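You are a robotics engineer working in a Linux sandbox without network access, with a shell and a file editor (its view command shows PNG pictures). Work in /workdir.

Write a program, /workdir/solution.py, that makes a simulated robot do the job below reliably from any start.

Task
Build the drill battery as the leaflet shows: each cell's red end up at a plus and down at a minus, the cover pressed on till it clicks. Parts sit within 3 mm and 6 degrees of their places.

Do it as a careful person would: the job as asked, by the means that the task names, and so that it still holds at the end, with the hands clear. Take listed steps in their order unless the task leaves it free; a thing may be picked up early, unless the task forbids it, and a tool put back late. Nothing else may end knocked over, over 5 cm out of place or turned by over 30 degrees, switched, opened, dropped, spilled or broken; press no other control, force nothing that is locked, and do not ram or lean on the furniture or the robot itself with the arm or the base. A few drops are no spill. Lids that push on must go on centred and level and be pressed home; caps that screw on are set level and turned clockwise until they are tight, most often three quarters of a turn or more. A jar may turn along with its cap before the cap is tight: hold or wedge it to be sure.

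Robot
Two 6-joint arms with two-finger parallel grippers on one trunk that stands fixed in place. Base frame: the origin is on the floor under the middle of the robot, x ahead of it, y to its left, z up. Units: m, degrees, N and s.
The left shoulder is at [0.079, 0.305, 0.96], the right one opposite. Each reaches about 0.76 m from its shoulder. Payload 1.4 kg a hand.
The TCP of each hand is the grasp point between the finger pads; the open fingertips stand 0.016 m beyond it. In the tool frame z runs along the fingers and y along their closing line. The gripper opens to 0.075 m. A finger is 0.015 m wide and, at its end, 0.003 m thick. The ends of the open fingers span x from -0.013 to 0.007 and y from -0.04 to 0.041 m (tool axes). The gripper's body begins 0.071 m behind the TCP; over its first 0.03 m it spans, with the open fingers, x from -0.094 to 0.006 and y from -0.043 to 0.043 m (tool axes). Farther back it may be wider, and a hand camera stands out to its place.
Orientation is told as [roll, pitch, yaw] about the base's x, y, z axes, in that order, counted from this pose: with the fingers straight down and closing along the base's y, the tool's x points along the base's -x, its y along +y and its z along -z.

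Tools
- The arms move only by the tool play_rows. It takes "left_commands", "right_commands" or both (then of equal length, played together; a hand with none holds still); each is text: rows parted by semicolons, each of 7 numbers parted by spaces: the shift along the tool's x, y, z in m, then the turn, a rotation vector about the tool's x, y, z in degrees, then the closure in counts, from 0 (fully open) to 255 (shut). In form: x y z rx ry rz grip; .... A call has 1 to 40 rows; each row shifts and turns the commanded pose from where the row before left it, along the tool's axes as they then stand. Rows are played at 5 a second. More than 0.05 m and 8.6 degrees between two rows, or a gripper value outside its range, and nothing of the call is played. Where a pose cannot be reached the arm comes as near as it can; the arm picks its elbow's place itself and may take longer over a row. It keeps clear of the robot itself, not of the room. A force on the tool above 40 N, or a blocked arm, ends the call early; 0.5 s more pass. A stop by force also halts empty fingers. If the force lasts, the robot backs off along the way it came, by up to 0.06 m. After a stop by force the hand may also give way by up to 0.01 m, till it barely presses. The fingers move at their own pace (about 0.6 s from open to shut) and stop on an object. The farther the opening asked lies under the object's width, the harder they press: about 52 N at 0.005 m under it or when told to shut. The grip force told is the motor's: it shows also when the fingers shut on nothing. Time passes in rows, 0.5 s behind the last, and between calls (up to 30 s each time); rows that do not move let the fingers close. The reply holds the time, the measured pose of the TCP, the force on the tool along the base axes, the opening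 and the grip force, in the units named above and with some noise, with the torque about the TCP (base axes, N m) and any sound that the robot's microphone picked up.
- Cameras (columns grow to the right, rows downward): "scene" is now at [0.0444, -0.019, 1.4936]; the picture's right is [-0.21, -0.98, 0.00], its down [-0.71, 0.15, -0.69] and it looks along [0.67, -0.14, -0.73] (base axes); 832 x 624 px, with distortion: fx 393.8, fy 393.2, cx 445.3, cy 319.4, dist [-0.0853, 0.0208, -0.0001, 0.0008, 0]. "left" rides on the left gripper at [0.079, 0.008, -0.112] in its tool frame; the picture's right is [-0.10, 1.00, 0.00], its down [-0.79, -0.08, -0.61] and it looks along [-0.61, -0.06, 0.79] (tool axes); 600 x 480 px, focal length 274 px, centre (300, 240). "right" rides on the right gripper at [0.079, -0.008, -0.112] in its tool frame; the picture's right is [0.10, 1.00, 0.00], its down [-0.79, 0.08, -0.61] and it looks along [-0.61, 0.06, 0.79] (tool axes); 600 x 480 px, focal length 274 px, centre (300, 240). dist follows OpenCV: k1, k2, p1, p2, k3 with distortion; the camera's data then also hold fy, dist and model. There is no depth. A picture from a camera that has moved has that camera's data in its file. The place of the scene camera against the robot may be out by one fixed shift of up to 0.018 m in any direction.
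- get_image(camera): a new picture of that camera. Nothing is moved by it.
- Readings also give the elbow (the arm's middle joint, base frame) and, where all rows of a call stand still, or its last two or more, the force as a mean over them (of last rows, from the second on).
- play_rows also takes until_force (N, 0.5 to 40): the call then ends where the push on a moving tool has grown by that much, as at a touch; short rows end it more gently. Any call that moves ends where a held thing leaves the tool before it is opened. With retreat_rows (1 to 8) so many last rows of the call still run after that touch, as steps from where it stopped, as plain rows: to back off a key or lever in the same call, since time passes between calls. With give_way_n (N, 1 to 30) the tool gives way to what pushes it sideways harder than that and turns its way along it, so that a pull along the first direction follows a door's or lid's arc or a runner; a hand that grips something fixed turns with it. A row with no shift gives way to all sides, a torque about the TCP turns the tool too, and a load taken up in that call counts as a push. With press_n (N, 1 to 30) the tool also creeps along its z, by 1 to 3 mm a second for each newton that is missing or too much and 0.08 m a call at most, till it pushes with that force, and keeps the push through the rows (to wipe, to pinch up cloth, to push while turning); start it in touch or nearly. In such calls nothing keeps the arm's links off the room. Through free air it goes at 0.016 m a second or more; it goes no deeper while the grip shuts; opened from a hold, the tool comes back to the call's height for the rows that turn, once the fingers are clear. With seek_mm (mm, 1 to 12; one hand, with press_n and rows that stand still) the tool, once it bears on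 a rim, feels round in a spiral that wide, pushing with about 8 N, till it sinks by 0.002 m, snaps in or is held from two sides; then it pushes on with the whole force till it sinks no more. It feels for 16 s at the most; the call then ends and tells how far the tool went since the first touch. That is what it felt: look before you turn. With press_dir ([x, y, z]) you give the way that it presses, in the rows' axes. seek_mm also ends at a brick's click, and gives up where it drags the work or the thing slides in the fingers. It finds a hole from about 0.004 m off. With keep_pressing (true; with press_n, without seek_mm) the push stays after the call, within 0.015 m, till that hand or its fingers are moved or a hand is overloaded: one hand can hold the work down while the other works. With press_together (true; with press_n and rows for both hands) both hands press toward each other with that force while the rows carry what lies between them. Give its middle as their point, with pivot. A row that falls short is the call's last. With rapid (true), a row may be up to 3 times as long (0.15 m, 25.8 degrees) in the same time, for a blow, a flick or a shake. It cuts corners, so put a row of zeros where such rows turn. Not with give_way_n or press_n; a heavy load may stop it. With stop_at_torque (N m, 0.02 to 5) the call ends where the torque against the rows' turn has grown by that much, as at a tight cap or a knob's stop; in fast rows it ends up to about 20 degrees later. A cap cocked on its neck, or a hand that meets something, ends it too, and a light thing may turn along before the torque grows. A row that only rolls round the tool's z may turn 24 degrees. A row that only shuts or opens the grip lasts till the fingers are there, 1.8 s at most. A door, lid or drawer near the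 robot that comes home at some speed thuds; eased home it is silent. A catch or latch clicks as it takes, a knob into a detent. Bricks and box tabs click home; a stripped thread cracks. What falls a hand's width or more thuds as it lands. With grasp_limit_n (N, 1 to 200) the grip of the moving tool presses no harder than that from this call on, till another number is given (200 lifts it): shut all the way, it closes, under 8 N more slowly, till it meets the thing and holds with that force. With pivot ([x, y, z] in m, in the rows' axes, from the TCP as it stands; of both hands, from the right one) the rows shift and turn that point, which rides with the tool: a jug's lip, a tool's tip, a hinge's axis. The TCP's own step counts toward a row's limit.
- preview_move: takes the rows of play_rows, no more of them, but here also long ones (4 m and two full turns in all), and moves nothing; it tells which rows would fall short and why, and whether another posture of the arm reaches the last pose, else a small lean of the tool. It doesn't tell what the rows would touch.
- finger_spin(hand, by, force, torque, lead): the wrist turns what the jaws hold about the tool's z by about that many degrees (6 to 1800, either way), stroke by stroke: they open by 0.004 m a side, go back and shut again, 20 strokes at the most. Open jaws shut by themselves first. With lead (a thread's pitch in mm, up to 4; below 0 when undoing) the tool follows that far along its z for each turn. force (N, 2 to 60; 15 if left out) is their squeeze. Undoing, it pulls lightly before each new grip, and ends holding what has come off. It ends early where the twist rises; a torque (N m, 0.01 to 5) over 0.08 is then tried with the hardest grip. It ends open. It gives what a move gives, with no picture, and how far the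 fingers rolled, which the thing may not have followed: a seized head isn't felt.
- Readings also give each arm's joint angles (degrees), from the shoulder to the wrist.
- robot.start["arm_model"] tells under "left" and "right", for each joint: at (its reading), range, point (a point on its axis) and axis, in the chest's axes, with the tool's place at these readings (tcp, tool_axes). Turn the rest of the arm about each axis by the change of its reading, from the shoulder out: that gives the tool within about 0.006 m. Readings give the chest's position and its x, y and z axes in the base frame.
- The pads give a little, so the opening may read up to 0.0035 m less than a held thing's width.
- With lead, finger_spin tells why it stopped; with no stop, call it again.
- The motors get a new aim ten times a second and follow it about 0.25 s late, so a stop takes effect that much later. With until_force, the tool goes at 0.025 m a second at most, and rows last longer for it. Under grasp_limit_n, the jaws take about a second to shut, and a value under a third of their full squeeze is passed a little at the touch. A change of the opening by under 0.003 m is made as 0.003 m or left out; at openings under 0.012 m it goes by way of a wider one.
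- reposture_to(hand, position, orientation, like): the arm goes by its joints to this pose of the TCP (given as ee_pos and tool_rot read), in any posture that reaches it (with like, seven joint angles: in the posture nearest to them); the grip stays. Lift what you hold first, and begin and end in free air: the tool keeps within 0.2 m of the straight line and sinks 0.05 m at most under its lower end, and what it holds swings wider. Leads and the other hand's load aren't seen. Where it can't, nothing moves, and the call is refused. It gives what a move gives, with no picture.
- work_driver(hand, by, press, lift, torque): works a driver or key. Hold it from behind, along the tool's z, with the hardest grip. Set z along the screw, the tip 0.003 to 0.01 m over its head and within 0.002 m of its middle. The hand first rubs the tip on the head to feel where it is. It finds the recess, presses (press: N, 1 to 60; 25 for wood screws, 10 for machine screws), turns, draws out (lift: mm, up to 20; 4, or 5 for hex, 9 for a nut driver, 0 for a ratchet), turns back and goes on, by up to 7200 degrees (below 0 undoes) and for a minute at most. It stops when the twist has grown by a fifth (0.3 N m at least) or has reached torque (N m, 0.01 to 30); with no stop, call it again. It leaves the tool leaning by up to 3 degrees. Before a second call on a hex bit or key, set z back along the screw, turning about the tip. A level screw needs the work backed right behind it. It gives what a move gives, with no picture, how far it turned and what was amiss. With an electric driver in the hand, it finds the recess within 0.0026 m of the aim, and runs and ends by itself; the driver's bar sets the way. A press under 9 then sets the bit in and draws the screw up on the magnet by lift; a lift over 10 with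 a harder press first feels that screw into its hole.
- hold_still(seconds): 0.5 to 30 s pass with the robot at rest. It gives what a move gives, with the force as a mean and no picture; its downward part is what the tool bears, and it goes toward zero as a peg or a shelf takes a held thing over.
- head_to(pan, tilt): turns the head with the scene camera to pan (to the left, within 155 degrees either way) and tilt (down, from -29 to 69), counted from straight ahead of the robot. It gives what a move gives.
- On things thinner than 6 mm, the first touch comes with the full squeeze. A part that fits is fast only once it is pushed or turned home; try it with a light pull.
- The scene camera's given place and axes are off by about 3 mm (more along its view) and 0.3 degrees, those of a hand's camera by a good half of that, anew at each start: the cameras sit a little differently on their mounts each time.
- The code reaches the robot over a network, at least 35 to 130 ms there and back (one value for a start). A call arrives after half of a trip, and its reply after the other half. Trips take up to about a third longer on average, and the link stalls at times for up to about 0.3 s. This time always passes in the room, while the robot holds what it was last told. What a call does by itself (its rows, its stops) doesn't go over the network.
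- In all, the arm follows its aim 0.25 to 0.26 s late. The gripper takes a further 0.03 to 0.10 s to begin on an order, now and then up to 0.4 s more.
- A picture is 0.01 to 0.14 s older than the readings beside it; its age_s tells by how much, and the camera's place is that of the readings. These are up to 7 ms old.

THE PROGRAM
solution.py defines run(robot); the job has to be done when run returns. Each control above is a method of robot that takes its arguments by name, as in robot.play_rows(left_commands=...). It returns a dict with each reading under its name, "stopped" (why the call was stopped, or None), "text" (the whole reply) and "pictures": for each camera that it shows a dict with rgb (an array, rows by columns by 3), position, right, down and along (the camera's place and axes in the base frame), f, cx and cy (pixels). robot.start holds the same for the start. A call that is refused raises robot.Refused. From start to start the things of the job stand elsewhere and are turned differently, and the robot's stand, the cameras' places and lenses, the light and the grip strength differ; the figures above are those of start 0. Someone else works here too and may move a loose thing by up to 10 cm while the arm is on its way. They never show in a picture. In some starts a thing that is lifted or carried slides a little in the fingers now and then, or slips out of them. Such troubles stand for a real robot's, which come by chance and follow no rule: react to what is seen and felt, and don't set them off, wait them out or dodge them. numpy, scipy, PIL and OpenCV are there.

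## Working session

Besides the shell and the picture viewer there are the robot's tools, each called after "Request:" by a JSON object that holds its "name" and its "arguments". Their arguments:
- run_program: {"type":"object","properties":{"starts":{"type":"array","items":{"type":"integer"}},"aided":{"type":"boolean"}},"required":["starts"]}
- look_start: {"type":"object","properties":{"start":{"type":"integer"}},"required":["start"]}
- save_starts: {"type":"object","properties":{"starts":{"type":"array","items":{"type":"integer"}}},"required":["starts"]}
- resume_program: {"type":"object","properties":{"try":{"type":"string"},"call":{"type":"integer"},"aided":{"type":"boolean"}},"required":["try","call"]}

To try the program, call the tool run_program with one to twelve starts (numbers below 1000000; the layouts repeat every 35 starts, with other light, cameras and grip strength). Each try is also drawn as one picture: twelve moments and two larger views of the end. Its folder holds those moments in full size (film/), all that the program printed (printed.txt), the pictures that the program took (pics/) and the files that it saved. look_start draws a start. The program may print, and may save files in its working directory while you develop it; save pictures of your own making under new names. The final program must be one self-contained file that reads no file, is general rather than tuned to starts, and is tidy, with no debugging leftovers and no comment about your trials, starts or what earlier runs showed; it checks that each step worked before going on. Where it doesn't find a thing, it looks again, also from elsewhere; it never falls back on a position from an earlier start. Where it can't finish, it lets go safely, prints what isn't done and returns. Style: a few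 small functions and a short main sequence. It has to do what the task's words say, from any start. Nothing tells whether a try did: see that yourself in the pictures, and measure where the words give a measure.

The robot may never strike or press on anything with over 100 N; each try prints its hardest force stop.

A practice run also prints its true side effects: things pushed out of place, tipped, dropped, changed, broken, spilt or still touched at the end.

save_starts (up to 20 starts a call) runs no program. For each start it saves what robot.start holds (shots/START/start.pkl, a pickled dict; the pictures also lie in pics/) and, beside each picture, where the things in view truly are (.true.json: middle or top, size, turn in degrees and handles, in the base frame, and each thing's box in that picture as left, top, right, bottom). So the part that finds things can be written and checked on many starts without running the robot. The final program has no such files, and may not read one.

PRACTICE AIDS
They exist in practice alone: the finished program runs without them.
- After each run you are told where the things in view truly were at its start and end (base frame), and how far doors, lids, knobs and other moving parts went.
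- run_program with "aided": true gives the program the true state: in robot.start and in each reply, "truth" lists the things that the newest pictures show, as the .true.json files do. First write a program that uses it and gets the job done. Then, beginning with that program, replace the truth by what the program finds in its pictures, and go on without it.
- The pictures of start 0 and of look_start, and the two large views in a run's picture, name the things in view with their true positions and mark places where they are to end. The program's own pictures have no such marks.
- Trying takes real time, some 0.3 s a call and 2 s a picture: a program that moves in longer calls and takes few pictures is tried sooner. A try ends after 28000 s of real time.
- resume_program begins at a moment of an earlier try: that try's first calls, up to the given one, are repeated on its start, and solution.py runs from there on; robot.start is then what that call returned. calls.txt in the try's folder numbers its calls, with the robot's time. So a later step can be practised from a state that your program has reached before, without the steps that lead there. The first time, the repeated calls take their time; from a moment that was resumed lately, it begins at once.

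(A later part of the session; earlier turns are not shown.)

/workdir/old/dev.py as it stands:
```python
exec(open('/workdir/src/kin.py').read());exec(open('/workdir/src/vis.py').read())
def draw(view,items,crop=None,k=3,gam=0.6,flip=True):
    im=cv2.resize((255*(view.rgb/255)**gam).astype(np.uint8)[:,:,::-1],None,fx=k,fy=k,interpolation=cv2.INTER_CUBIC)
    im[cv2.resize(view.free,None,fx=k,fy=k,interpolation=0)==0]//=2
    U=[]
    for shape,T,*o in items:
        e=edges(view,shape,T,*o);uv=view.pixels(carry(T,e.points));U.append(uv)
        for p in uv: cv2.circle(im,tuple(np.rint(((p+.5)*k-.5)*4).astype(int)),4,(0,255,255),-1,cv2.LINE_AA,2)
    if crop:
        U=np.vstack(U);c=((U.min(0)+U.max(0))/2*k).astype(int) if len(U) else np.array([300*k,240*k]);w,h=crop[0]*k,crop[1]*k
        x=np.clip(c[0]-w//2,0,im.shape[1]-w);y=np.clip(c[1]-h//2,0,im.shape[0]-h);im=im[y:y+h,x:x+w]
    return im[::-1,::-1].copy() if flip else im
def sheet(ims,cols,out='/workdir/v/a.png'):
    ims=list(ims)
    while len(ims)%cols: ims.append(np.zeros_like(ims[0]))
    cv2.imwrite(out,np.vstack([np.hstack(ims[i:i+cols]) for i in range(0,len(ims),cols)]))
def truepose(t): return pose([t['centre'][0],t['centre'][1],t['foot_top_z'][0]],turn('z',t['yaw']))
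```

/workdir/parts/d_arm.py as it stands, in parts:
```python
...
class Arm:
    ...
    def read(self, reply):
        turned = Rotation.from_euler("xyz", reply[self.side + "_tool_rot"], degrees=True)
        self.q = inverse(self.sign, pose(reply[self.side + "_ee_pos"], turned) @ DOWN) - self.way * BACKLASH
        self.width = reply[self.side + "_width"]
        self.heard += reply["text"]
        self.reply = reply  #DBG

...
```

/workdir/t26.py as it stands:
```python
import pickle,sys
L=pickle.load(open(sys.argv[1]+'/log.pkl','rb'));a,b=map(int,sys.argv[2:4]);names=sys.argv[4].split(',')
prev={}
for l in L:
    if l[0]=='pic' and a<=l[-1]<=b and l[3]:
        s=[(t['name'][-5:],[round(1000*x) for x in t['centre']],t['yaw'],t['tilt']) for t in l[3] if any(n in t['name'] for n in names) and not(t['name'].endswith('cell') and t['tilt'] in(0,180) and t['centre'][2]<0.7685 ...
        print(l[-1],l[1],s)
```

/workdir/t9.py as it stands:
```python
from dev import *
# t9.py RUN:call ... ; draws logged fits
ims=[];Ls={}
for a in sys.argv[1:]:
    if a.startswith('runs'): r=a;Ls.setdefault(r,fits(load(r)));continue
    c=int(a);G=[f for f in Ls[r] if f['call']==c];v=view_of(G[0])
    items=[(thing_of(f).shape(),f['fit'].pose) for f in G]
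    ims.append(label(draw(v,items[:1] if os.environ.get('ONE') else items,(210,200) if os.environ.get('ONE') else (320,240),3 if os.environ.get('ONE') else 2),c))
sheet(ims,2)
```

```bash
cd /workdir && awk -F'[][ ]' '$2>=95 && $2<=146' runs/029_start81/notes.txt | cut -c1-230; python t26.py runs/029_start81 100 146 cell,case | cut -c1-300
```

```text
[96 184] held d down 0.52 [ 1.6 -0.2 -0.6 -0.2  0.1  0. ]
[96 184] travel right arch 3 gap 0.027 [ 26.  53.  54.  61.  66. -64.]
[98 190] swung 0.54 against 0.44
[98 190] held d down 0.54 [ 3.4  0.3 -4.  -0.1  2.4 -0. ]
[98 190] rough 0.80
[98 190] sight case 0.62 [-1.2  0.3  1.2  0.3 -0.2 -0.3]
[100 193] held d down 0.47 [-0.  -0.  -0.  -0.   0.1 -0. ]
[100 193] sight case 0.48 [-0.4 -0.4 -0.2  0.  -0.  -0. ]
[100 193] aim [-1.6  0.7 -3.9  0.5  0.6 -0. ]
[102 197] edge 0.043 OK [-2.   0.6 38.6  0.2  0.3  0. ] [4.1, 1.5, 7.3]
[104 198] held d down 0.47 [ 0. -0. -0.  0.  0. -0.]
[104 198] sight case 0.45 [ 1.2  0.2 -0.7 -0.   0.   0.2]
[104 198] aim [-0.4  0.2  9.  -0.  -0.  -0.1]
[108 202] held d down 0.47 [ 0. -0. -0. -0.  0.  0.]
[108 202] sight case 0.45 [ 0.3 -0.4  0.1 -0.1 -0.   0. ]
[108 202] aim [ 0.3 -0.1  1.   0.9 -0.  -2.5]
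[110 206] edge 0.0258 BLOCKED [-0.8  1.8 22.4  1.3  0.  -2.4] [4.0, 0.3, 8.0]
[111 223] TEXT None ['the right tool went since the first touch: [0.0002, 0.0002, -0.0006]']
[111 223] felt [ 0.9 -2.9 21.5 -2.9 -4.  -1.8]
[114 225] rough 0.73
[114 225] sight case 0.44 [ 0.5 -1.8 -0.8 -0.3 -0.3  0.3]
[114 225] inspect d down [0.52 0.42 0.36 0.3 ]
[114 225] == take cell with its red end up left cost 0.8 0.022 tilt 30 [589.3 289.  742.   -0.    0.    0. ] [511.4 -15.  762.5   0.2   0.1 -74. ]
[114 225] travel right arch 0 gap 0.030 [-50.  -5. 103.  72.  90.   0.]
[116 235] travel left arch 0 gap 0.048 [ 2. 42. 80. 29. 90.  4.]
[118 240] sight end up 0.80 [-2.3 -1.8  0.5  0.1  0.1  0. ]
[120 242] sight end up 0.80 [-0.6  1.   0.2  0.1  0.1 -0. ]
[121 244] reach [-1.2 -0.1 -0.5 -0.1 -0.1 -0.1]
[121 244] grasp [-1.2 -0.1 -0.5 -0.1 -0.1 -0.1]
[122 244] width 0.0211
[124 246] held end up 0.56 [-2.4  0.1  2.  -0.6  0.4  0. ]
[124 246] travel left arch 3 gap 0.028 [ 33.  52.  58.  46.  71. -35.]
[126 251] held end up 0.60 [ 0.2 -0.  -0.3 -0.   0.4 -0. ]
[126 251] rough 0.66
[126 251] sight case 0.65 [ 2.9  2.1  1.8 -0.1  0.1 -1.5]
[128 255] held end up 0.50 [ 0.   0.  -0.2  0.   0.2 -0. ]
[128 255] sight case 0.72 [-0.3  0.1 -0.8  0.1 -0.   0. ]
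[128 255] aim [-4.5  1.   0.3 -0.   0.9  0.4]
[130 258] held end up 0.56 [ 0.1  0.  -0.1  0.1  0.2 -0. ]
[130 258] sight case 0.69 [-0.4 -0.3  0.1  0.  -0.  -0. ]
[130 258] aim [-0.2  1.   1.3  0.5 -0.1 -1.6]
[132 262] edge 0.043 BLOCKED [ 9.4 10.3 47.8  2.9 -2.5 -1.7] [3.1, -1.3, 7.5]
[132 262] STUCK [ 9.4 10.3 47.8  2.9 -2.5 -1.7]
[132 262] SETBACK the cell with its red end up does not go in
[134 264] travel left arch 0 gap 0.030 [-50.  -5. 103.  72.  90.   0.]
[137 271] chart case 0.66 [528.  -34.6 743.    0.    0.  104. ]
[137 271] chart link board 0.86 [438.5 228.8 740.   -0.   -0.  -96.2]
[137 271] chart cover 0.81 [ 416.9 -143.3  740.     0.     0.    99.9]
[137 271] survey 0 [('case', [528.0, -35.0]), (' board', [438.0, 229.0]), ('cover', [417.0, -143.0]), ('eaflet', [702.0, -7.0]), ('mat', [568.0, -9.0]), (' block', [557.0, -305.0]), (' block', [555.0, 233.0]), ('end up', [707.0, -
[138 281] travel left arch 0 gap 0.025 [35. 46. 69. 34. 84. -8.]
[140 287] held end up 0.58 [ 0.1  0.1 -0.   0.3 -0.1 -0. ]
[140 287] rough 0.67
[140 287] sight case 0.65 [ 0.5 -0.2 -0.3  0.  -0.1  1. ]
[142 291] held end up 0.55 [ 0.   0.1 -0.1  0.1  0.1  0. ]
[142 291] sight case 0.69 [ 0.8 -1.5 -0.2 -0.   0.   0.1]
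[142 291] aim [-0.1  0.   0.7  0.2 -0.1 -0.1]
[144 296] edge 0.043 BLOCKED [11.8  2.5 48.1  0.8 -3.5 -0. ] [-2.0, 1.9, 7.2]
[144 296] STUCK [11.8  2.5 48.1  0.8 -3.5 -0. ]
[144 296] SETBACK the cell with its red end up does not go in
[146 298] travel left arch 0 gap 0.032 [-50.  -5. 103.  72.  90.   0.]
100 right [(' case', [515, -41, 771], 105.0, 0), (' cell', [504, -50, 816], 168.0, 178), ('block', [545, -307, 748], -103.0, 0), ('block', [544, 225, 748], -92.0, 0)]
104 right [(' case', [515, -41, 771], 105.0, 0), (' cell', [505, -48, 812], 168.0, 178), (' cell', [510, -67, 769], 160.0, 1), ('block', [545, -307, 748], -103.0, 0), ('block', [544, 225, 748], -92.0, 0)]
108 right [(' case', [515, -41, 771], 105.0, 0), (' cell', [505, -48, 803], 165.0, 178), (' cell', [510, -68, 769], 161.0, 1), ('block', [545, -307, 748], -103.0, 0), ('block', [544, 225, 748], -92.0, 0)]
114 right [(' case', [516, -40, 771], 105.0, 0), (' cell', [499, -26, 783], -144.0, 56), ('block', [545, -307, 748], -103.0, 0), ('block', [544, 225, 748], -92.0, 0)]
118 left [(' case', [516, -40, 771], 105.0, 0), (' cell', [499, -26, 783], -144.0, 56), ('block', [544, 225, 748], -92.0, 0)]
120 left [(' case', [516, -40, 771], 105.0, 0), (' cell', [499, -26, 783], -144.0, 56), ('block', [544, 225, 748], -92.0, 0)]
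124 left [(' case', [516, -40, 771], 105.0, 0), (' cell', [573, 280, 822], 88.0, 2), (' cell', [499, -26, 783], -144.0, 56), ('block', [544, 225, 748], -92.0, 0)]
126 left [(' case', [516, -40, 771], 105.0, 0), (' cell', [501, -23, 838], 14.0, 1), (' cell', [499, -26, 783], -144.0, 56), ('block', [544, 225, 748], -92.0, 0)]
128 left [(' case', [516, -40, 771], 105.0, 0), (' cell', [498, -16, 817], 13.0, 1), (' cell', [501, -28, 784], -156.0, 69), ('block', [544, 225, 748], -92.0, 0)]
130 left [(' case', [516, -40, 771], 105.0, 0), (' cell', [499, -20, 818], 11.0, 1), (' cell', [499, -28, 783], -151.0, 67), ('block', [544, 225, 748], -92.0, 0)]
137 scene [(' case', [516, -40, 771], 105.0, 0), (' cell', [209, 485, 979], 136.0, 21), (' cell', [506, -34, 784], -169.0, 100)]
140 left [(' case', [516, -40, 771], 105.0, 0), (' cell', [498, -19, 837], 42.0, 1), (' cell', [506, -34, 784], -169.0, 100), ('block', [544, 225, 748], -92.0, 0)]
142 left [(' case', [516, -40, 771], 105.0, 0), (' cell', [499, -20, 816], 43.0, 1), (' cell', [506, -33, 784], -166.0, 89), ('block', [544, 225, 748], -92.0, 0)]
```

```bash
cd /workdir && awk -F'[][ ]' '$2>=320 && $2<=350' runs/029_start80/notes.txt | cut -c1-230; python t26.py runs/029_start80 320 350 cell,case,board | cut -c1-300; awk -F'[][ ]' '$2>=285 && $2<=305' runs/029_start87/notes.txt | cut -c1-200; python t26.py runs/029_start87 285 305 cell | cut -c1-300
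```

```text
[320 550] edge 0.043 OK [-3.3 -1.1 33.4  0.4  0.8 -1.7] [0.2, 0.0, 2.8]
[321 550] held end up 0.60 [-0.  -0.   0.  -0.1 -0.  -0. ]
[321 550] sight case 0.63 [ 0.6 -1.1 -0.9 -0.   0.1 -0.1]
[321 550] aim [-3.  -0.4  3.5  0.2  1.3 -1.6]
[323 553] held end up 0.62 [-0.  -0.   0.  -0.  -0.1 -0. ]
[323 553] sight case 0.62 [ 0.6  0.2 -0.2 -0.   0.  -0. ]
[323 553] aim [-0.2 -0.5  0.9 -0.1  0.6 -1.1]
[325 556] edge 0.0258 BLOCKED [-2.5 -0.9 24.7 -0.1  0.8 -1.2] [-1.0, 1.7, 6.9]
[326 575] TEXT None ['the left tool went since the first touch: [0.0014, -0.0018, -0.0045]']
[326 575] felt [ 4.1  0.1 -0.3  1.6 -5.8 -1. ]
[329 577] rough 0.80
[329 577] sight case 0.54 [ 0.8  1.2  0.7 -0.1  0.1  0.9]
[329 577] inspect end up [0.71 0.15 0.48 0.4 ]
[329 577] == take link board left cost 0.6 0.021 tilt 20 [416.9 228.3 740.    0.    0.  -85.8] [515.7  61.4 789.2   0.4  -0.7 -89.1]
[329 577] travel left arch 0 gap -0.001 [  9.  16. 117.  25.  94.  13.]
[331 582] wide 0.5848107024765357 0.7889058004669264 [-22.5 -22.5  -0.   -0.    0.    8.2]
[331 582] rough 0.79
[331 582] sight  board 0.51 [-22.  -23.    0.1   0.2   0.2   8.8]
[333 584] rough 0.70
[333 584] sight  board 0.46 [-7.   0.9  0.1 -0.1 -0.3 -1.4]
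[334 586] reach [32.1 17.9 19.7 -0.4  0.2  0.1]
[339 591] TEXT stopped in row 2 (left hand): the force on the tool passed its limit at 43 N (the readings are from after the stop); the commanded pose is now the measured one ['stops so far: 1, the hardest at 43 N', 'stopped in ro
[339 591] SETBACK the left arm stopped in row 2 (left hand): the force on the tool passed its limit at 43 N (the readings are from after the stop); the commanded pose is now the measured one
[341 594] TEXT None ['stops so far: 1, the hardest at 43 N']
[341 594] travel left arch 0 gap 0.063 [-50.  -5. 103.  72.  90.   0.]
[342 599] TEXT None ['stops so far: 1, the hardest at 43 N']
[344 600] chart case 0.78 [516.   63.8 743.   -0.   -0.  -90.1]
[344 600] chart link board 0.88 [394.  263.5 740.    0.    0.  -77.9]
[344 600] chart cover 0.72 [ 408.9 -145.1  740.    -0.    -0.   -97.6]
[344 600] survey 0 [('case', [516.0, 64.0]), (' board', [394.0, 263.0]), ('cover', [409.0, -145.0]), ('eaflet', [682.0, 66.0]), ('mat', [552.0, 89.0]), (' block', [544.0, -203.0]), (' block', [537.0, 329.0])]
[344 600] == take link board left cost 0.7 0.021 tilt 20 [394.  263.5 740.    0.    0.  -77.9] [516.   63.8 789.   -0.   -0.  -90.1]
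[345 612] travel left arch 0 gap 0.038 [  4.  11. 125.  24.  95.  15.]
[346 616] TEXT None ['stops so far: 1, the hardest at 43 N']
[347 616] rough 0.80
[347 616] sight  board 0.46 [ 2.8  1.2 -0.2  0.3  0.1 -1.8]
[348 618] TEXT None ['stops so far: 1, the hardest at 43 N']
[349 618] rough 0.78
[349 618] sight  board 0.49 [ 0.3 -0.7 -0.  -0.  -0.2 -0.2]
[350 620] TEXT None ['stops so far: 1, the hardest at 43 N']
[350 620] reach [-1.  -1.  -1.   0.1 -0.   0.1]
[350 620] grasp [-1.  -1.  -1.   0.1 -0.   0.1]
321 left [(' case', [518, 62, 771], -89.0, 0), (' cell', [505, 12, 802], -22.0, 1), ('board', [421, 223, 765], -86.0, 0), ('block', [550, -204, 748], -87.0, 0)]
323 left [(' case', [518, 62, 771], -89.0, 0), (' cell', [507, 10, 799], -21.0, 1), ('board', [421, 223, 765], -86.0, 0), ('block', [550, -204, 748], -87.0, 0)]
329 left [(' case', [520, 59, 771], -89.0, 0), ('board', [421, 223, 765], -86.0, 0), ('block', [550, -204, 748], -87.0, 0)]
331 left [(' case', [520, 59, 771], -89.0, 0), ('board', [396, 244, 765], -77.0, 0), ('block', [541, 323, 748], -89.0, 0)]
333 left [(' case', [520, 59, 771], -89.0, 0), ('board', [396, 251, 765], -78.0, 0), ('block', [541, 323, 748], -89.0, 0)]
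344 scene [(' case', [520, 59, 771], -89.0, 0), ('board', [398, 257, 765], -79.0, 0)]
347 left [(' case', [520, 59, 771], -89.0, 0), ('board', [398, 257, 765], -79.0, 0), ('block', [541, 323, 748], -89.0, 0)]
349 left [(' case', [520, 59, 771], -89.0, 0), ('board', [398, 257, 765], -79.0, 0), ('block', [541, 323, 748], -89.0, 0)]
[286 487] == take cell with its red end up left cost 1.9 0.022 tilt 35 [511.4  44.  740.4   0.4  -0.5   0.9] [575.9  58.3 763.1   0.1   0.1   0.1]
[286 487] travel right arch 0 gap 0.020 [-50.  -5. 103.  72.  90.   0.]
[288 495] travel left arch 0 gap 0.045 [ 34.  41.  84.  26. 108.  31.]
[290 501] sight end up 0.74 [-1.9  0.4  4.2 -0.   0.1  0. ]
[292 503] free 0.05 against 0.04, lean 137
[292 503] sight end up 0.04 [ 0.9 -0.4 -0.7  0.   0.   0. ]
[293 508] reach [ 0.4 -2.5 -0.5  0.3 -0.1 -0.2]
[294 509] grasp [-0.6 -0.5  0.1 -0.4 -0.5  0.5]
[295 510] width 0.0
[296 511] SETBACK the fingers missed the cell with its red end up
[298 514] travel left arch 0 gap 0.064 [-50.  -5. 103.  72.  90.   0.]
[301 522] chart case 0.8 [547.3 105.6 743.    0.    0.  -45.2]
[301 522] chart link board 0.87 [428.2 256.5 740.    0.    0.   75.8]
[301 522] chart cover 0.69 [ 428.2 -157.5  740.    -0.    -0.   -99.2]
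[301 522] survey 0 [('case', [547.0, 106.0]), (' board', [428.0, 257.0]), ('cover', [428.0, -158.0]), ('eaflet', [698.0, 108.0]), ('mat', [564.0, 43.0]), (' block', [556.0, -202.0]), (' block', [551.0
[301 522] == take cell with its red end up left cost 1.8 0.022 tilt 30 [522.4 -14.7 742.    0.    0.  -45. ] [573.7  61.3 762.8   0.    0.   -0.2]
[302 535] travel left arch 0 gap 0.046 [33. 51. 63. 37. 82. -9.]
[304 541] sight end up 0.73 [ 4.3 -1.7  2.1  0.   0.1 -0. ]
290 left [('block', [547, -209, 748], -90.0, 0), ('block', [544, 285, 748], -90.0, 0)]
292 left [('block', [544, 285, 748], -90.0, 0), ('block', [547, -209, 748], -90.0, 0)]
301 scene []
304 left [('block', [547, -209, 748], -90.0, 0)]
```

```bash
cd /workdir && python t9.py runs/029_start81 96 98 100 108 114 126 && awk -F'[][ ]' '$2>=80 && $2<=96' runs/029_start81/notes.txt | cut -c1-200; python - <<'EOF'
import re,glob,numpy as np,collections
E=collections.defaultdict(list);I=collections.defaultdict(list)
for d in sorted(glob.glob('runs/02[3-9]_*')):
    try: T=open(d+'/notes.txt').read()
    except: continue
    for m in re.finditer(r'\[(\d+) \d+\] edge (\S+) (\w+) \[([^\]]*)\] \[([^\]]*)\]',T):
        v=list(map(float,m[4].split()));f=list(map(float,m[5].split(',')))
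        E[m[2]].append((round(v[2]-1000*float(m[2]),1),f[2],d[5:],int(m[1])))
    for m in re.finditer(r'\[(\d+) \d+\] inspect (.{5,6}) \[([^\]]*)\]',T):
        v=list(map(float,m[3].split()));I[m[2].strip()[-3:]].append((v,d[5:],int(m[1])))
for e,l in E.items():
    o=np.array([x[0] for x in l]);print(e,len(l),np.percentile(o,[1,10,50,90]),[x for x in sorted(l) if x[0]>(-7.5 if float(e)>0.01 else -5.5) and x[0]<-1])
for k,l in I.items():
    print(k,len(l),[x for x in sorted(l) if 0.4<x[0][0]<0.68])
EOF
```

```text
[83 165] held end up 0.60 [ 0.  -0.2 -0.1 -0.2  0.1 -0. ]
[83 165] sight case 0.46 [-0.8 -0.6  0.6  0.  -0.  -0. ]
[83 165] aim [ 0.6  0.5 -0.6  0.8 -0.  -3.8]
[85 169] edge 0.0258 OK [-1.1  0.7 15.4  1.   0.2 -3.7] [1.5, 0.9, 3.2]
[88 172] rough 0.85
[88 172] sight case 0.48 [-0.1  0.3 -0.3  0.4  0.6  0.1]
[88 172] inspect end up [0.82 0.4  0.43 0.26]
[88 172] == take cell with its red end down right cost 0.8 0.022 tilt 25 [ 540.3 -245.   742.    -0.     0.     0. ] [516.2 -40.  763.   -0.2   0.3  90.7]
[88 172] travel right arch 0 gap 0.030 [ 6. 34. 91. 30. 91.  4.]
[90 178] sight d down 0.68 [-1.5  0.4  3.3 -0.1  0.  -0. ]
[92 179] sight d down 0.71 [-0.2  1.1 -1.1 -0.1  0.  -0. ]
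[93 181] reach [-1.9  0.1 -0.7  0.1 -0.1 -0.1]
[93 181] grasp [-1.9  0.1 -0.7  0.1 -0.1 -0.1]
[94 183] width 0.0207
[96 184] held d down 0.52 [ 1.6 -0.2 -0.6 -0.2  0.1  0. ]
[96 184] travel right arch 3 gap 0.027 [ 26.  53.  54.  61.  66. -64.]
0.043 453 [-12.948 -11.3   -10.     -8.7  ] [(-5.1, 3.8, '023_start18', 401), (-4.4, 7.3, '029_start81', 102), (-3.9, 4.1, '023_start18', 604), (-3.0, 5.7, '025_start40', 177), (-1.9, 4.5, '023_start18', 587)]
0.0258 431 [-12.8 -11.1  -9.8  -8.6] [(-7.1, 3.5, '023_start6', 300), (-7.0, 3.8, '027_start71', 126), (-4.3, 8.1, '029_start81', 271), (-3.4, 8.0, '029_start81', 110), (-2.7, 4.9, '024_start42', 129), (-2.5, 6.3, '027_start70', 257), (-1.6, 6.8, '027_start73', 103), (-1.4, 6.0, '027_start73', 282), (-1.1, 6.9, '029_start80', 325)]
0.009 43 [-9.79 -8.9  -8.2  -7.46] [(-1.6, 8.9, '027_start74', 321)]
0.0394 43 [-11.5  -11.08  -9.9   -0.4 ] []
0.0264 34 [-11.468 -11.07  -10.05   -9.33 ] []
0.008 36 [-7.46 -7.1  -6.55 -5.65] [(-5.3, 4.8, '026_start88', 410), (-4.6, 6.6, '027_start73', 393), (-1.2, 9.0, '027_start84', 355)]
own 246 [([0.41, 0.34, 0.41, 0.56], '023_start19', 198), ([0.52, 0.42, 0.36, 0.3], '029_start81', 114)]
 up 238 [([0.41, 0.37, 0.49, 0.86], '029_start81', 434), ([0.57, 0.23, 0.57, 0.51], '023_start11', 304), ([0.58, 0.49, 0.69, 0.85], '029_start81', 454), ([0.62, 0.13, 0.6, 0.41], '023_start11', 235), ([0.64, 0.25, 0.6, 0.57], '024_start42', 257), ([0.65, 0.25, 0.59, 0.52], '023_start1', 443), ([0.65, 0.3, 0.63, 0.19], '023_start6', 327), ([0.66, 0.34, 0.53, 0.65], '023_start19', 552), ([0.67, 0.17, 0.58, 0.46], '029_start81', 563), ([0.67, 0.26, 0.61, 0.51], '029_start81', 671)]
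ard 39 []
ver 38 []
```

View /workdir/v/a.png

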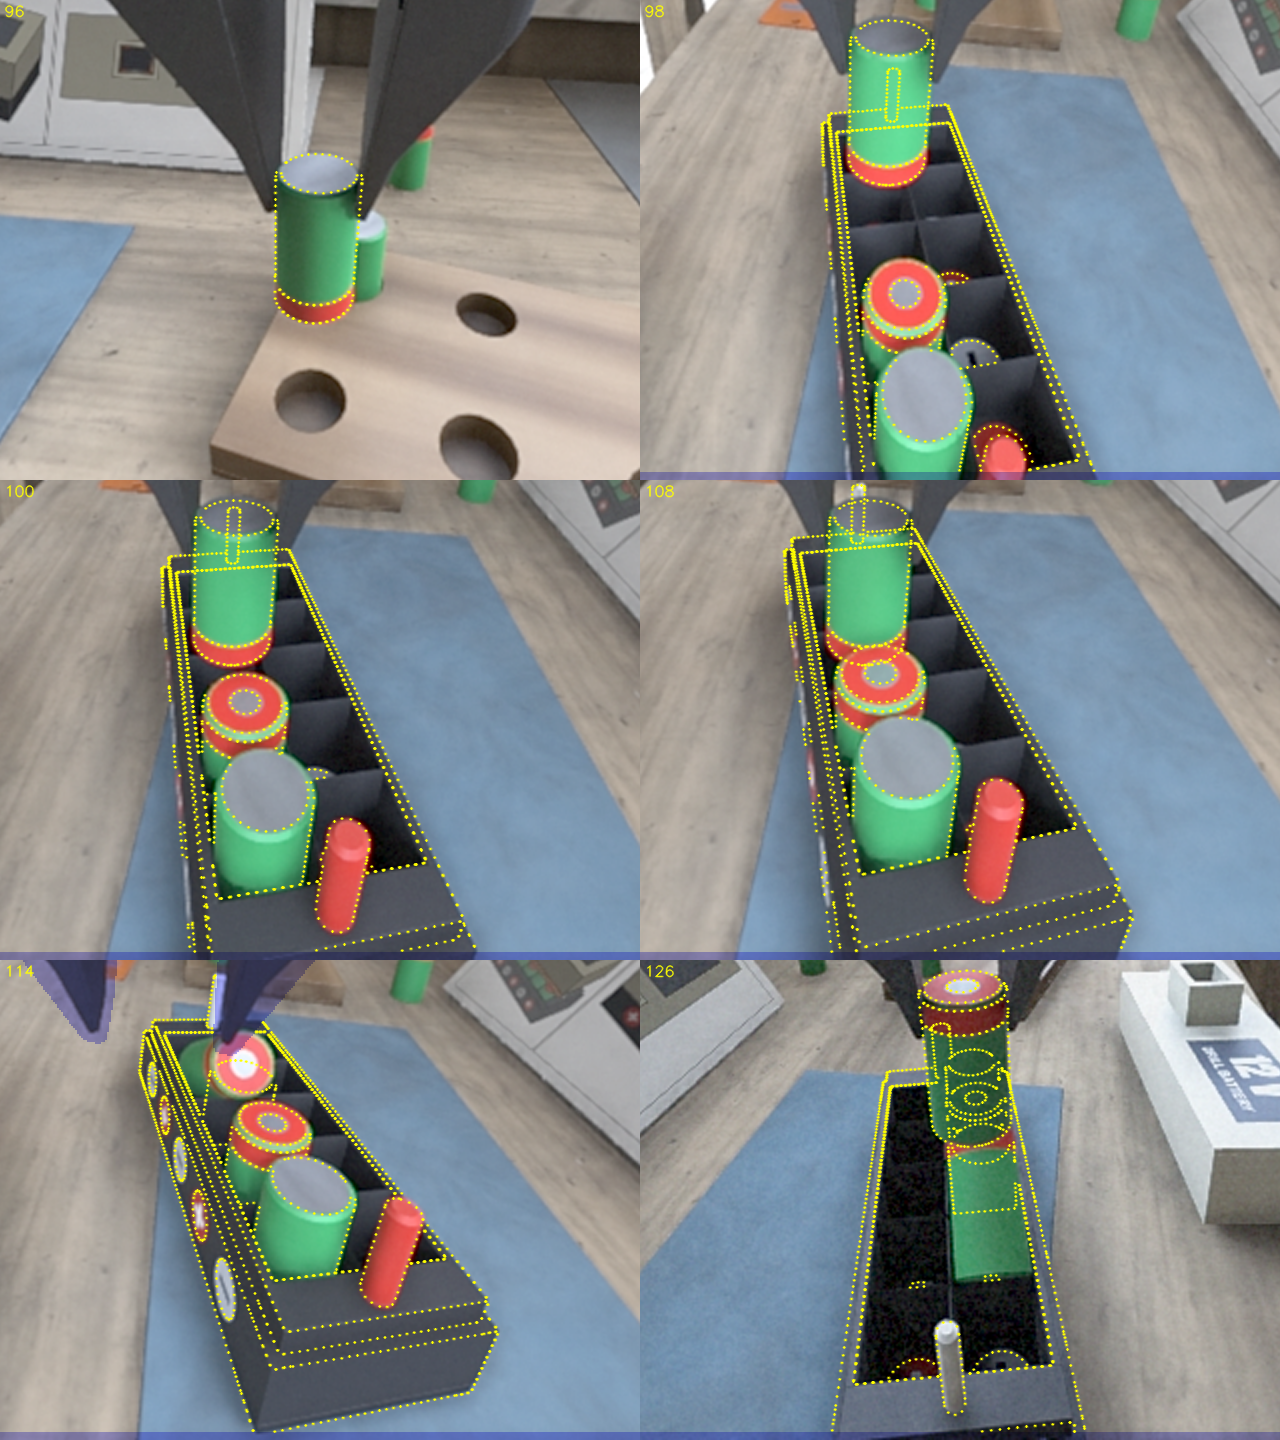

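```bash
cd /workdir && grep -A1 "swung" runs/02[2-9]_*/notes.txt | grep -v "^--" | cut -c1-130; cat parts/c_vision.py | sed -n 95,208p
```

```text
runs/023_start13/notes.txt:[378 718] swung 0.59 against 0.46
runs/023_start13/notes.txt-[378 718] held end up 0.59 [-4.1  1.4 -0.2 -0.1  4.2  0. ]
runs/023_start18/notes.txt:[196 570] swung 0.38 against 0.29
runs/023_start18/notes.txt-[196 570] held end up 0.38 [ 0.3 -0.4  1.8 -0.   6.2  0. ]
runs/023_start18/notes.txt:[397 963] swung 0.66 against 0.56
runs/023_start18/notes.txt-[397 963] held end up 0.66 [ 2.9 -0.2 -0.2 -0.4 -4.4 -0. ]
runs/023_start18/notes.txt:[477 1176] swung 0.68 against 0.39
runs/023_start18/notes.txt-[477 1176] held end up 0.68 [-5.1 -0.   0.8 -0.1  7.3  0. ]
runs/023_start18/notes.txt:[507 1268] swung 0.49 against 0.26
runs/023_start18/notes.txt-[507 1268] held end up 0.49 [-6.2 -0.1  0.4 -0.1 11.4  0. ]
runs/023_start18/notes.txt:[520 1325] swung 0.52 against 0.26
runs/023_start18/notes.txt-[520 1325] held end up 0.52 [-4.3 -0.1  0.1 -0.1 11.4  0. ]
runs/023_start18/notes.txt:[596 1563] swung 0.48 against 0.32
runs/023_start18/notes.txt-[596 1563] held end up 0.48 [-4.2  0.2  0.5  0.2  5.4 -0. ]
runs/023_start19/notes.txt:[425 963] swung 0.67 against 0.51
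runs/023_start19/notes.txt-[425 963] held d down 0.67 [-0.9 -0.2 -0.4 -0.5  3.5 -0. ]
runs/023_start6/notes.txt:[162 292] swung 0.58 against 0.43
runs/023_start6/notes.txt-[162 292] held d down 0.58 [ 2.7 -0.6 -5.7 -0.1  5.2 -0. ]
runs/023_start6/notes.txt:[374 769] swung 0.45 against 0.24
runs/023_start6/notes.txt-[374 769] held d down 0.45 [-4.   0.   2.6 -0.   6.4  0. ]
runs/024_start42/notes.txt:[138 272] swung 0.73 against 0.59
runs/024_start42/notes.txt-[138 272] held end up 0.73 [-3.2  0.   0.4  0.2  4.6 -0. ]
runs/025_start40/notes.txt:[173 452] swung 0.52 against 0.35
runs/025_start40/notes.txt-[173 452] held d down 0.52 [ 3.6  0.2 -5.2 -0.2 -0.6 -0. ]
runs/025_start40/notes.txt:[192 543] swung 0.50 against 0.39
runs/025_start40/notes.txt-[192 543] held d down 0.50 [ 2.5 -0.1 -1.9  0.2 -2.5  0. ]
runs/025_start40/notes.txt:[293 892] swung 0.45 against 0.32
runs/025_start40/notes.txt-[293 892] held d down 0.45 [-4.6  0.2  0.3 -0.   6.4  0. ]
runs/025_start40/notes.txt:[313 951] swung 0.55 against 0.41
runs/025_start40/notes.txt-[313 951] held d down 0.55 [ 1.4 -1.7  3.   0.   6.3 -0. ]
runs/025_start44/notes.txt:[308 573] swung 0.72 against 0.58
runs/025_start44/notes.txt-[308 573] held end up 0.72 [-4.   0.  -0.3  0.   3.8 -0. ]
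runs/025_start44/notes.txt:[431 833] swung 0.61 against 0.43
runs/025_start44/notes.txt-[431 833] held end up 0.61 [-4.2 -0.8 -1.5  0.   4.7 -0. ]
runs/025_start50/notes.txt:[445 1001] swung 0.68 against 0.56
runs/025_start50/notes.txt-[445 1001] held end up 0.68 [-12.8  -1.    2.9   0.1  17.7  -0. ]
runs/026_start84/notes.txt:[43 116] swung 0.56 against 0.47
runs/026_start84/notes.txt-[43 116] held d down 0.56 [-0.6 -0.1 -1.1 -0.3  5.7  0. ]
runs/026_start87/notes.txt:[409 857] swung 0.48 against 0.33
runs/026_start87/notes.txt-[409 857] held end up 0.48 [-10.7  -0.1   3.4   0.1  20.1  -0. ]
runs/026_start88/notes.txt:[180 386] swung 0.40 against 0.30
runs/026_start88/notes.txt-[180 386] held d down 0.40 [-3.8 -0.4 -1.3 -0.1  2.7  0. ]
runs/027_start74/notes.txt:[215 364] swung 0.57 against 0.48
runs/027_start74/notes.txt-[215 364] held end up 0.57 [ 2.2 -0.1 -2.4  0.2  2.2  0. ]
runs/027_start78/notes.txt:[169 320] swung 0.72 against 0.54
runs/027_start78/notes.txt-[169 320] held end up 0.72 [ 2.8  0.2 -0.5  0.2 -3.5 -0. ]
runs/027_start78/notes.txt:[335 814] swung 0.39 against 0.30
runs/027_start78/notes.txt-[335 814] held d down 0.39 [-4.4 -0.1 -1.1  0.   6.  -0. ]
runs/029_start79/notes.txt:[252 421] swung 0.59 against 0.51
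runs/029_start79/notes.txt-[252 421] held d down 0.59 [ 2.1  0.1 -2.3  0.   1.5  0. ]
runs/029_start81/notes.txt:[98 190] swung 0.54 against 0.44
runs/029_start81/notes.txt-[98 190] held d down 0.54 [ 3.4  0.3 -4.  -0.1  2.4 -0. ]
runs/029_start81/notes.txt:[218 473] swung 0.46 against 0.37
runs/029_start81/notes.txt-[218 473] held d down 0.46 [ 3.7  0.5 -5.   0.   2.6 -0. ]
runs/029_start81/notes.txt:[509 1339] swung 0.57 against 0.45
runs/029_start81/notes.txt-[509 1339] held d down 0.57 [-4.7  0.1  1.1  0.3  2.  -0. ]
runs/029_start81/notes.txt:[611 1575] swung 0.43 against 0.34
runs/029_start81/notes.txt-[611 1575] held d down 0.43 [-12.    0.1   1.8   0.1  16.6  -0. ]

def project(view, T, points, tangents):
    """The pixels of edge points, and the edges' normals in the picture."""
    uv = view.pixels(carry(T, points))
    along = unit(view.pixels(carry(T, points + 1e-4 * tangents)) - uv)
    return uv, np.c_[-along[:, 1], along[:, 0]]


def visible_edges(view, shape, T, others, gap):
    """The shape's edge points that show at pose T (camera frame), with the change of colour across each."""
    points, tangents = (np.vstack(column) for column in zip(*[outline(s, inv(T)[:3, 3], gap) for s in shape]))
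    uv, normal = project(view, T, points, tangents)
    seen, solids = carry(T, points), placed(shape, T) + list(others)
    i = np.flatnonzero((lookup(view.free, uv) > 0) & (seen[:, 2] > 0.02))
    i = i[cast(solids, unit(seen[i]))[0] > norm(seen[i], axis=1) - 4e-4]
    across = uv[i] + np.array([-1.8, -0.3, 0.3, 1.8])[:, None, None] * normal[i]
    colour = cast(solids, view.rays(across).reshape(-1, 3))[1].reshape(4, -1, 3)
    steps = np.diff(np.log(colour + 20), axis=0)
    keep = (np.abs(steps[::2]).max((0, 2)) < 0.5) & (colour.min((0, 2)) > 0) & (norm(steps[1], axis=1) > 0.4)
    change = steps[1][keep]
    hue = change - change.mean(1, keepdims=True)
    return Edges(points[i[keep]], tangents[i[keep]], np.where(norm(hue, axis=1, keepdims=True) > 0.5, hue, change))


def find_edges(view, edges, T, reach):
    """For each edge point, where along its normal the picture's edge lies, and how plain it is."""
    uv, normal = project(view, T, edges.points, edges.tangents)
    steps = np.arange(-reach - 2, reach + 2.01, 0.5)
    grid, along = uv[:, None] + steps[:, None] * normal[:, None], (normal[:, ::-1] * [1, -1])[:, None]
    rgb = np.mean([cv2.remap(view.rgb, np.float32(grid + k * along), None, cv2.INTER_CUBIC)
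                   for k in (-1.2, 0, 1.2)], 0).clip(0)
    profile = np.einsum("nsc,nc->ns", np.log(rgb + 20), unit(edges.change))
    rise, rows = profile[:, 6:-2] - profile[:, 2:-6], np.arange(len(uv))
    best = np.argmax(np.minimum(rise, 0.6) * (1 - 0.5 * (steps[4:-4] / reach) ** 2) + 0.05 * rise, 1)
    light = 1000 * (rgb / 255) ** GAMMA
    light -= light.mean(2, keepdims=True) * (np.abs(edges.change.sum(1)) < 1e-6)[:, None, None]
    for _ in range(3):
        window = light[rows[:, None], best[:, None] + np.arange(9)]
        gain = np.einsum("nsc,nc->ns", np.diff(window, axis=1), unit(window[:, 7] - window[:, 1]))
        gain = np.maximum(gain - 0.25 * gain.max(1, keepdims=True), 0) + 1e-6
        exact = best + gain @ (np.arange(8) - 3.5) / gain.sum(1)
        best = np.rint(exact).astype(int).clip(0, rise.shape[1] - 1)
    plain = (rise[rows, best] / np.clip(0.5 * norm(edges.change, axis=1), 0.3, 0.5)).clip(0, 1)
    return uv + (exact / 2 - reach)[:, None] * normal, normal, plain


def refine(view, shape, T, prior, slack, others=(), gap=0.002, reaches=(6, 4, 3, 2, 2)):
    """Pulls pose T (camera frame) onto the picture's edges; the score is the share of edges found."""
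    stiffness = 1 / np.array(slack) ** 2
    for k, reach in enumerate(reaches):
        if k % 2 == 0:
            edges = visible_edges(view, shape, T, others, gap)
        if len(edges.points) < 40:
            return Fit(T, 0.0)
        goal, normal, plain = find_edges(view, edges, T, reach)
        for scale in (reach / 2, reach / 3, reach / 5):
            trials = np.array([T] + [T @ untwist(1e-5 * step) for step in np.eye(6)])
            misses = ((goal - view.pixels(carry(trials, edges.points))) * normal).sum(-1)
            slopes, weight = (misses[0] - misses[1:]) / 1e-5, plain ** 2 / (1 + (misses[0] / scale) ** 2) ** 2
            pull = slopes @ (weight * misses[0]) + stiffness * twist(inv(T) @ prior)
            T = T @ untwist(np.linalg.solve(slopes * weight @ slopes.T + np.diag(stiffness), pull))
    return Fit(T, float(np.mean(plain * np.exp(-(misses[0] / 0.9) ** 2))))


def tones(rgb):
    """Logarithmic colours, in which hue counts for more than brightness."""
    logs = cv2.GaussianBlur(np.log((np.float32(rgb) + 20) / 100), (0, 0), 0.7)
    return logs - 0.5 * logs.mean(2, keepdims=True)


def correlation(picture, free, drawing, drawn):
    """How like a drawing is to each part of a picture, where the masks free and drawn are both set."""
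    def total(a, b):
        return cv2.matchTemplate(np.float32(a), np.float32(b), cv2.TM_CCORR)

    a, b, count = picture * free[..., None], drawing * drawn[..., None], total(free, drawn) + 1e-3
    sums = np.array([[total(a[..., c], drawn), total(free, b[..., c])] for c in range(3)]) / np.sqrt(count.clip(1))
    squares = np.array([total((a * a).sum(2), drawn), total(free, (b * b).sum(2))]) - (sums ** 2).sum(0)
    common = total(a, b) - sums.prod(1).sum(0)
    return common * np.sqrt(count.clip(0) / (drawn.sum() + 1) / squares.clip(0.01).prod(0))


def match(view, shape, guesses, span, step):
    """Draws the shape at each guess (camera frame) and slides that over the picture by up to span pixels."""
    reach, points, fits = int(span / step) + 1, corners(shape), []
    rgb, free = (cv2.resize(image, None, fx=1 / step, fy=1 / step, interpolation=cv2.INTER_AREA)
                 for image in (view.rgb, view.free))
    picture, free = np.pad(tones(rgb), [[reach] * 2, [reach] * 2, [0, 0]]), np.pad(free, reach)
    for T in guesses:
        uv = view.pixels(carry(T, points)) / step
        (left, top), (right, bottom) = np.clip([uv.min(0) - 2, uv.max(0) + 3], 0, rgb.shape[1::-1]).astype(int)
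        if min(right - left, bottom - top) < 5:
            continue
        grid = (np.dstack(np.meshgrid(np.arange(left, right), np.arange(top, bottom))) + 0.5) * step - 0.5
        depth, colour = cast(placed(shape, T), view.rays(grid.reshape(-1, 2)))
        colour[colour.max(1) == 0] = WOOD
        drawn = cv2.dilate(np.uint8(depth < np.inf).reshape(grid.shape[:2]), np.ones((5, 5)))
        window = np.s_[top:bottom + 2 * reach, left:right + 2 * reach]
        scores = correlation(picture[window], free[window], tones(colour.reshape(*drawn.shape, 3)), drawn)
        _, score, _, where = cv2.minMaxLoc(scores)
        old, new = view.rays(grid.mean((0, 1)) + np.array([[reach, reach], where]) * step - reach * step)
        fits.append(Fit(untwist(np.r_[0, 0, 0, np.cross(old, new)]) @ T, score))
    if not fits:
        raise Setback("a part is out of sight")
    return ranked(fits)


def likeness(view, shape, T, points):
    """How well the shape at T (camera frame) explains the picture round the given points of it."""
    uv = view.pixels(carry(T, points))
    grid = np.dstack(np.meshgrid(*[np.arange(low, high) for low, high in zip(uv.min(0), uv.max(0))]))
    drawing = cast(placed(shape, T), view.rays(grid.reshape(-1, 2)))[1].reshape(*grid.shape[:2], 3)
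    free = lookup(view.free, grid)
    return correlation(tones(lookup(view.rgb, grid)), free, tones(drawing), free)[0, 0]
```

```bash
cd /workdir && sed -n 38,80p dev.py; grep -l "find_held_cell" t*.py; sed -n 1,45p parts/c_vision.py; du -sh runs; df -h . | tail -1
```

```text
    out=[];pic=None
    for l in L:
        if l[0]=='pic': pic=l
        if l[0] in tags:
            out.append(dict(tag=l[0],thing=l[1],arm=l[2],free=l[3],fit=Fit(*l[4]),rough=Fit(*l[5]),prior=l[6],call=l[-1],pic=pic[2],truth=pic[3]))
    return out
def view_of(f):
    v=View(f['pic']);v.free=np.unpackbits(f['free']).reshape(v.free.shape);return v
def thing_of(f):
    t=Thing(KINDS[f['thing']['kind']],f['thing']['pose']);t.parts=[(KINDS[k],s) for k,s in f['thing']['parts']];return t
t36.py
# ---------------------------------------------------------------- fitting shapes to pictures

Edges = namedtuple("Edges", "points tangents change")
Fit = namedtuple("Fit", "pose score")
GAMMA = 2.2


def ranked(fits):
    return sorted(fits, key=lambda fit: -fit.score)


def camera_pose(picture):
    return pose(picture["position"], Rotation.from_matrix(np.c_[picture["right"], picture["down"], picture["along"]]))


class View:
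    """An undistorted picture, its camera's pose, and a mask of the pixels that show the room."""

    def __init__(self, picture):
        self.pose = camera_pose(picture)
        self.focal = np.array([picture["f"], picture.get("fy", picture["f"])])
        self.centre = np.array([picture["cx"], picture["cy"]]) - 0.5
        lens = np.vstack([np.c_[np.diag(self.focal), self.centre], [0, 0, 1]])
        rgb = np.ascontiguousarray(picture["rgb"])
        self.rgb = cv2.undistort(rgb, lens, np.array(picture.get("dist", np.zeros(5)))).astype(np.float32)
        self.free = np.pad(np.ones(np.array(rgb.shape[:2]) - 8, np.uint8), 4)

    def pixels(self, points):
        return points[..., :2] / np.maximum(points[..., 2:], 1e-3) * self.focal + self.centre

    def rays(self, uv):
        return unit(np.concatenate([(uv - self.centre) / self.focal, np.ones_like(uv[..., :1])], -1))

    def without(self, T, clouds):
        """The same view, with the hull of each cloud of points (at pose T in the base frame) masked out."""
        view = copy(self)
        view.free = self.free.copy()
        for points in clouds:
            hull = cv2.convexHull(np.rint(self.pixels(carry(inv(self.pose) @ T, points))).astype(np.int32))
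            cv2.fillConvexPoly(view.free, hull, 0)
            cv2.polylines(view.free, [hull], True, 0, 5)
        return view

    def on_level(self, uv, z):
        """The point at height z that shows at a pixel."""
9.8G	runs
/dev/vda        252G   13G   70G  15% /
```

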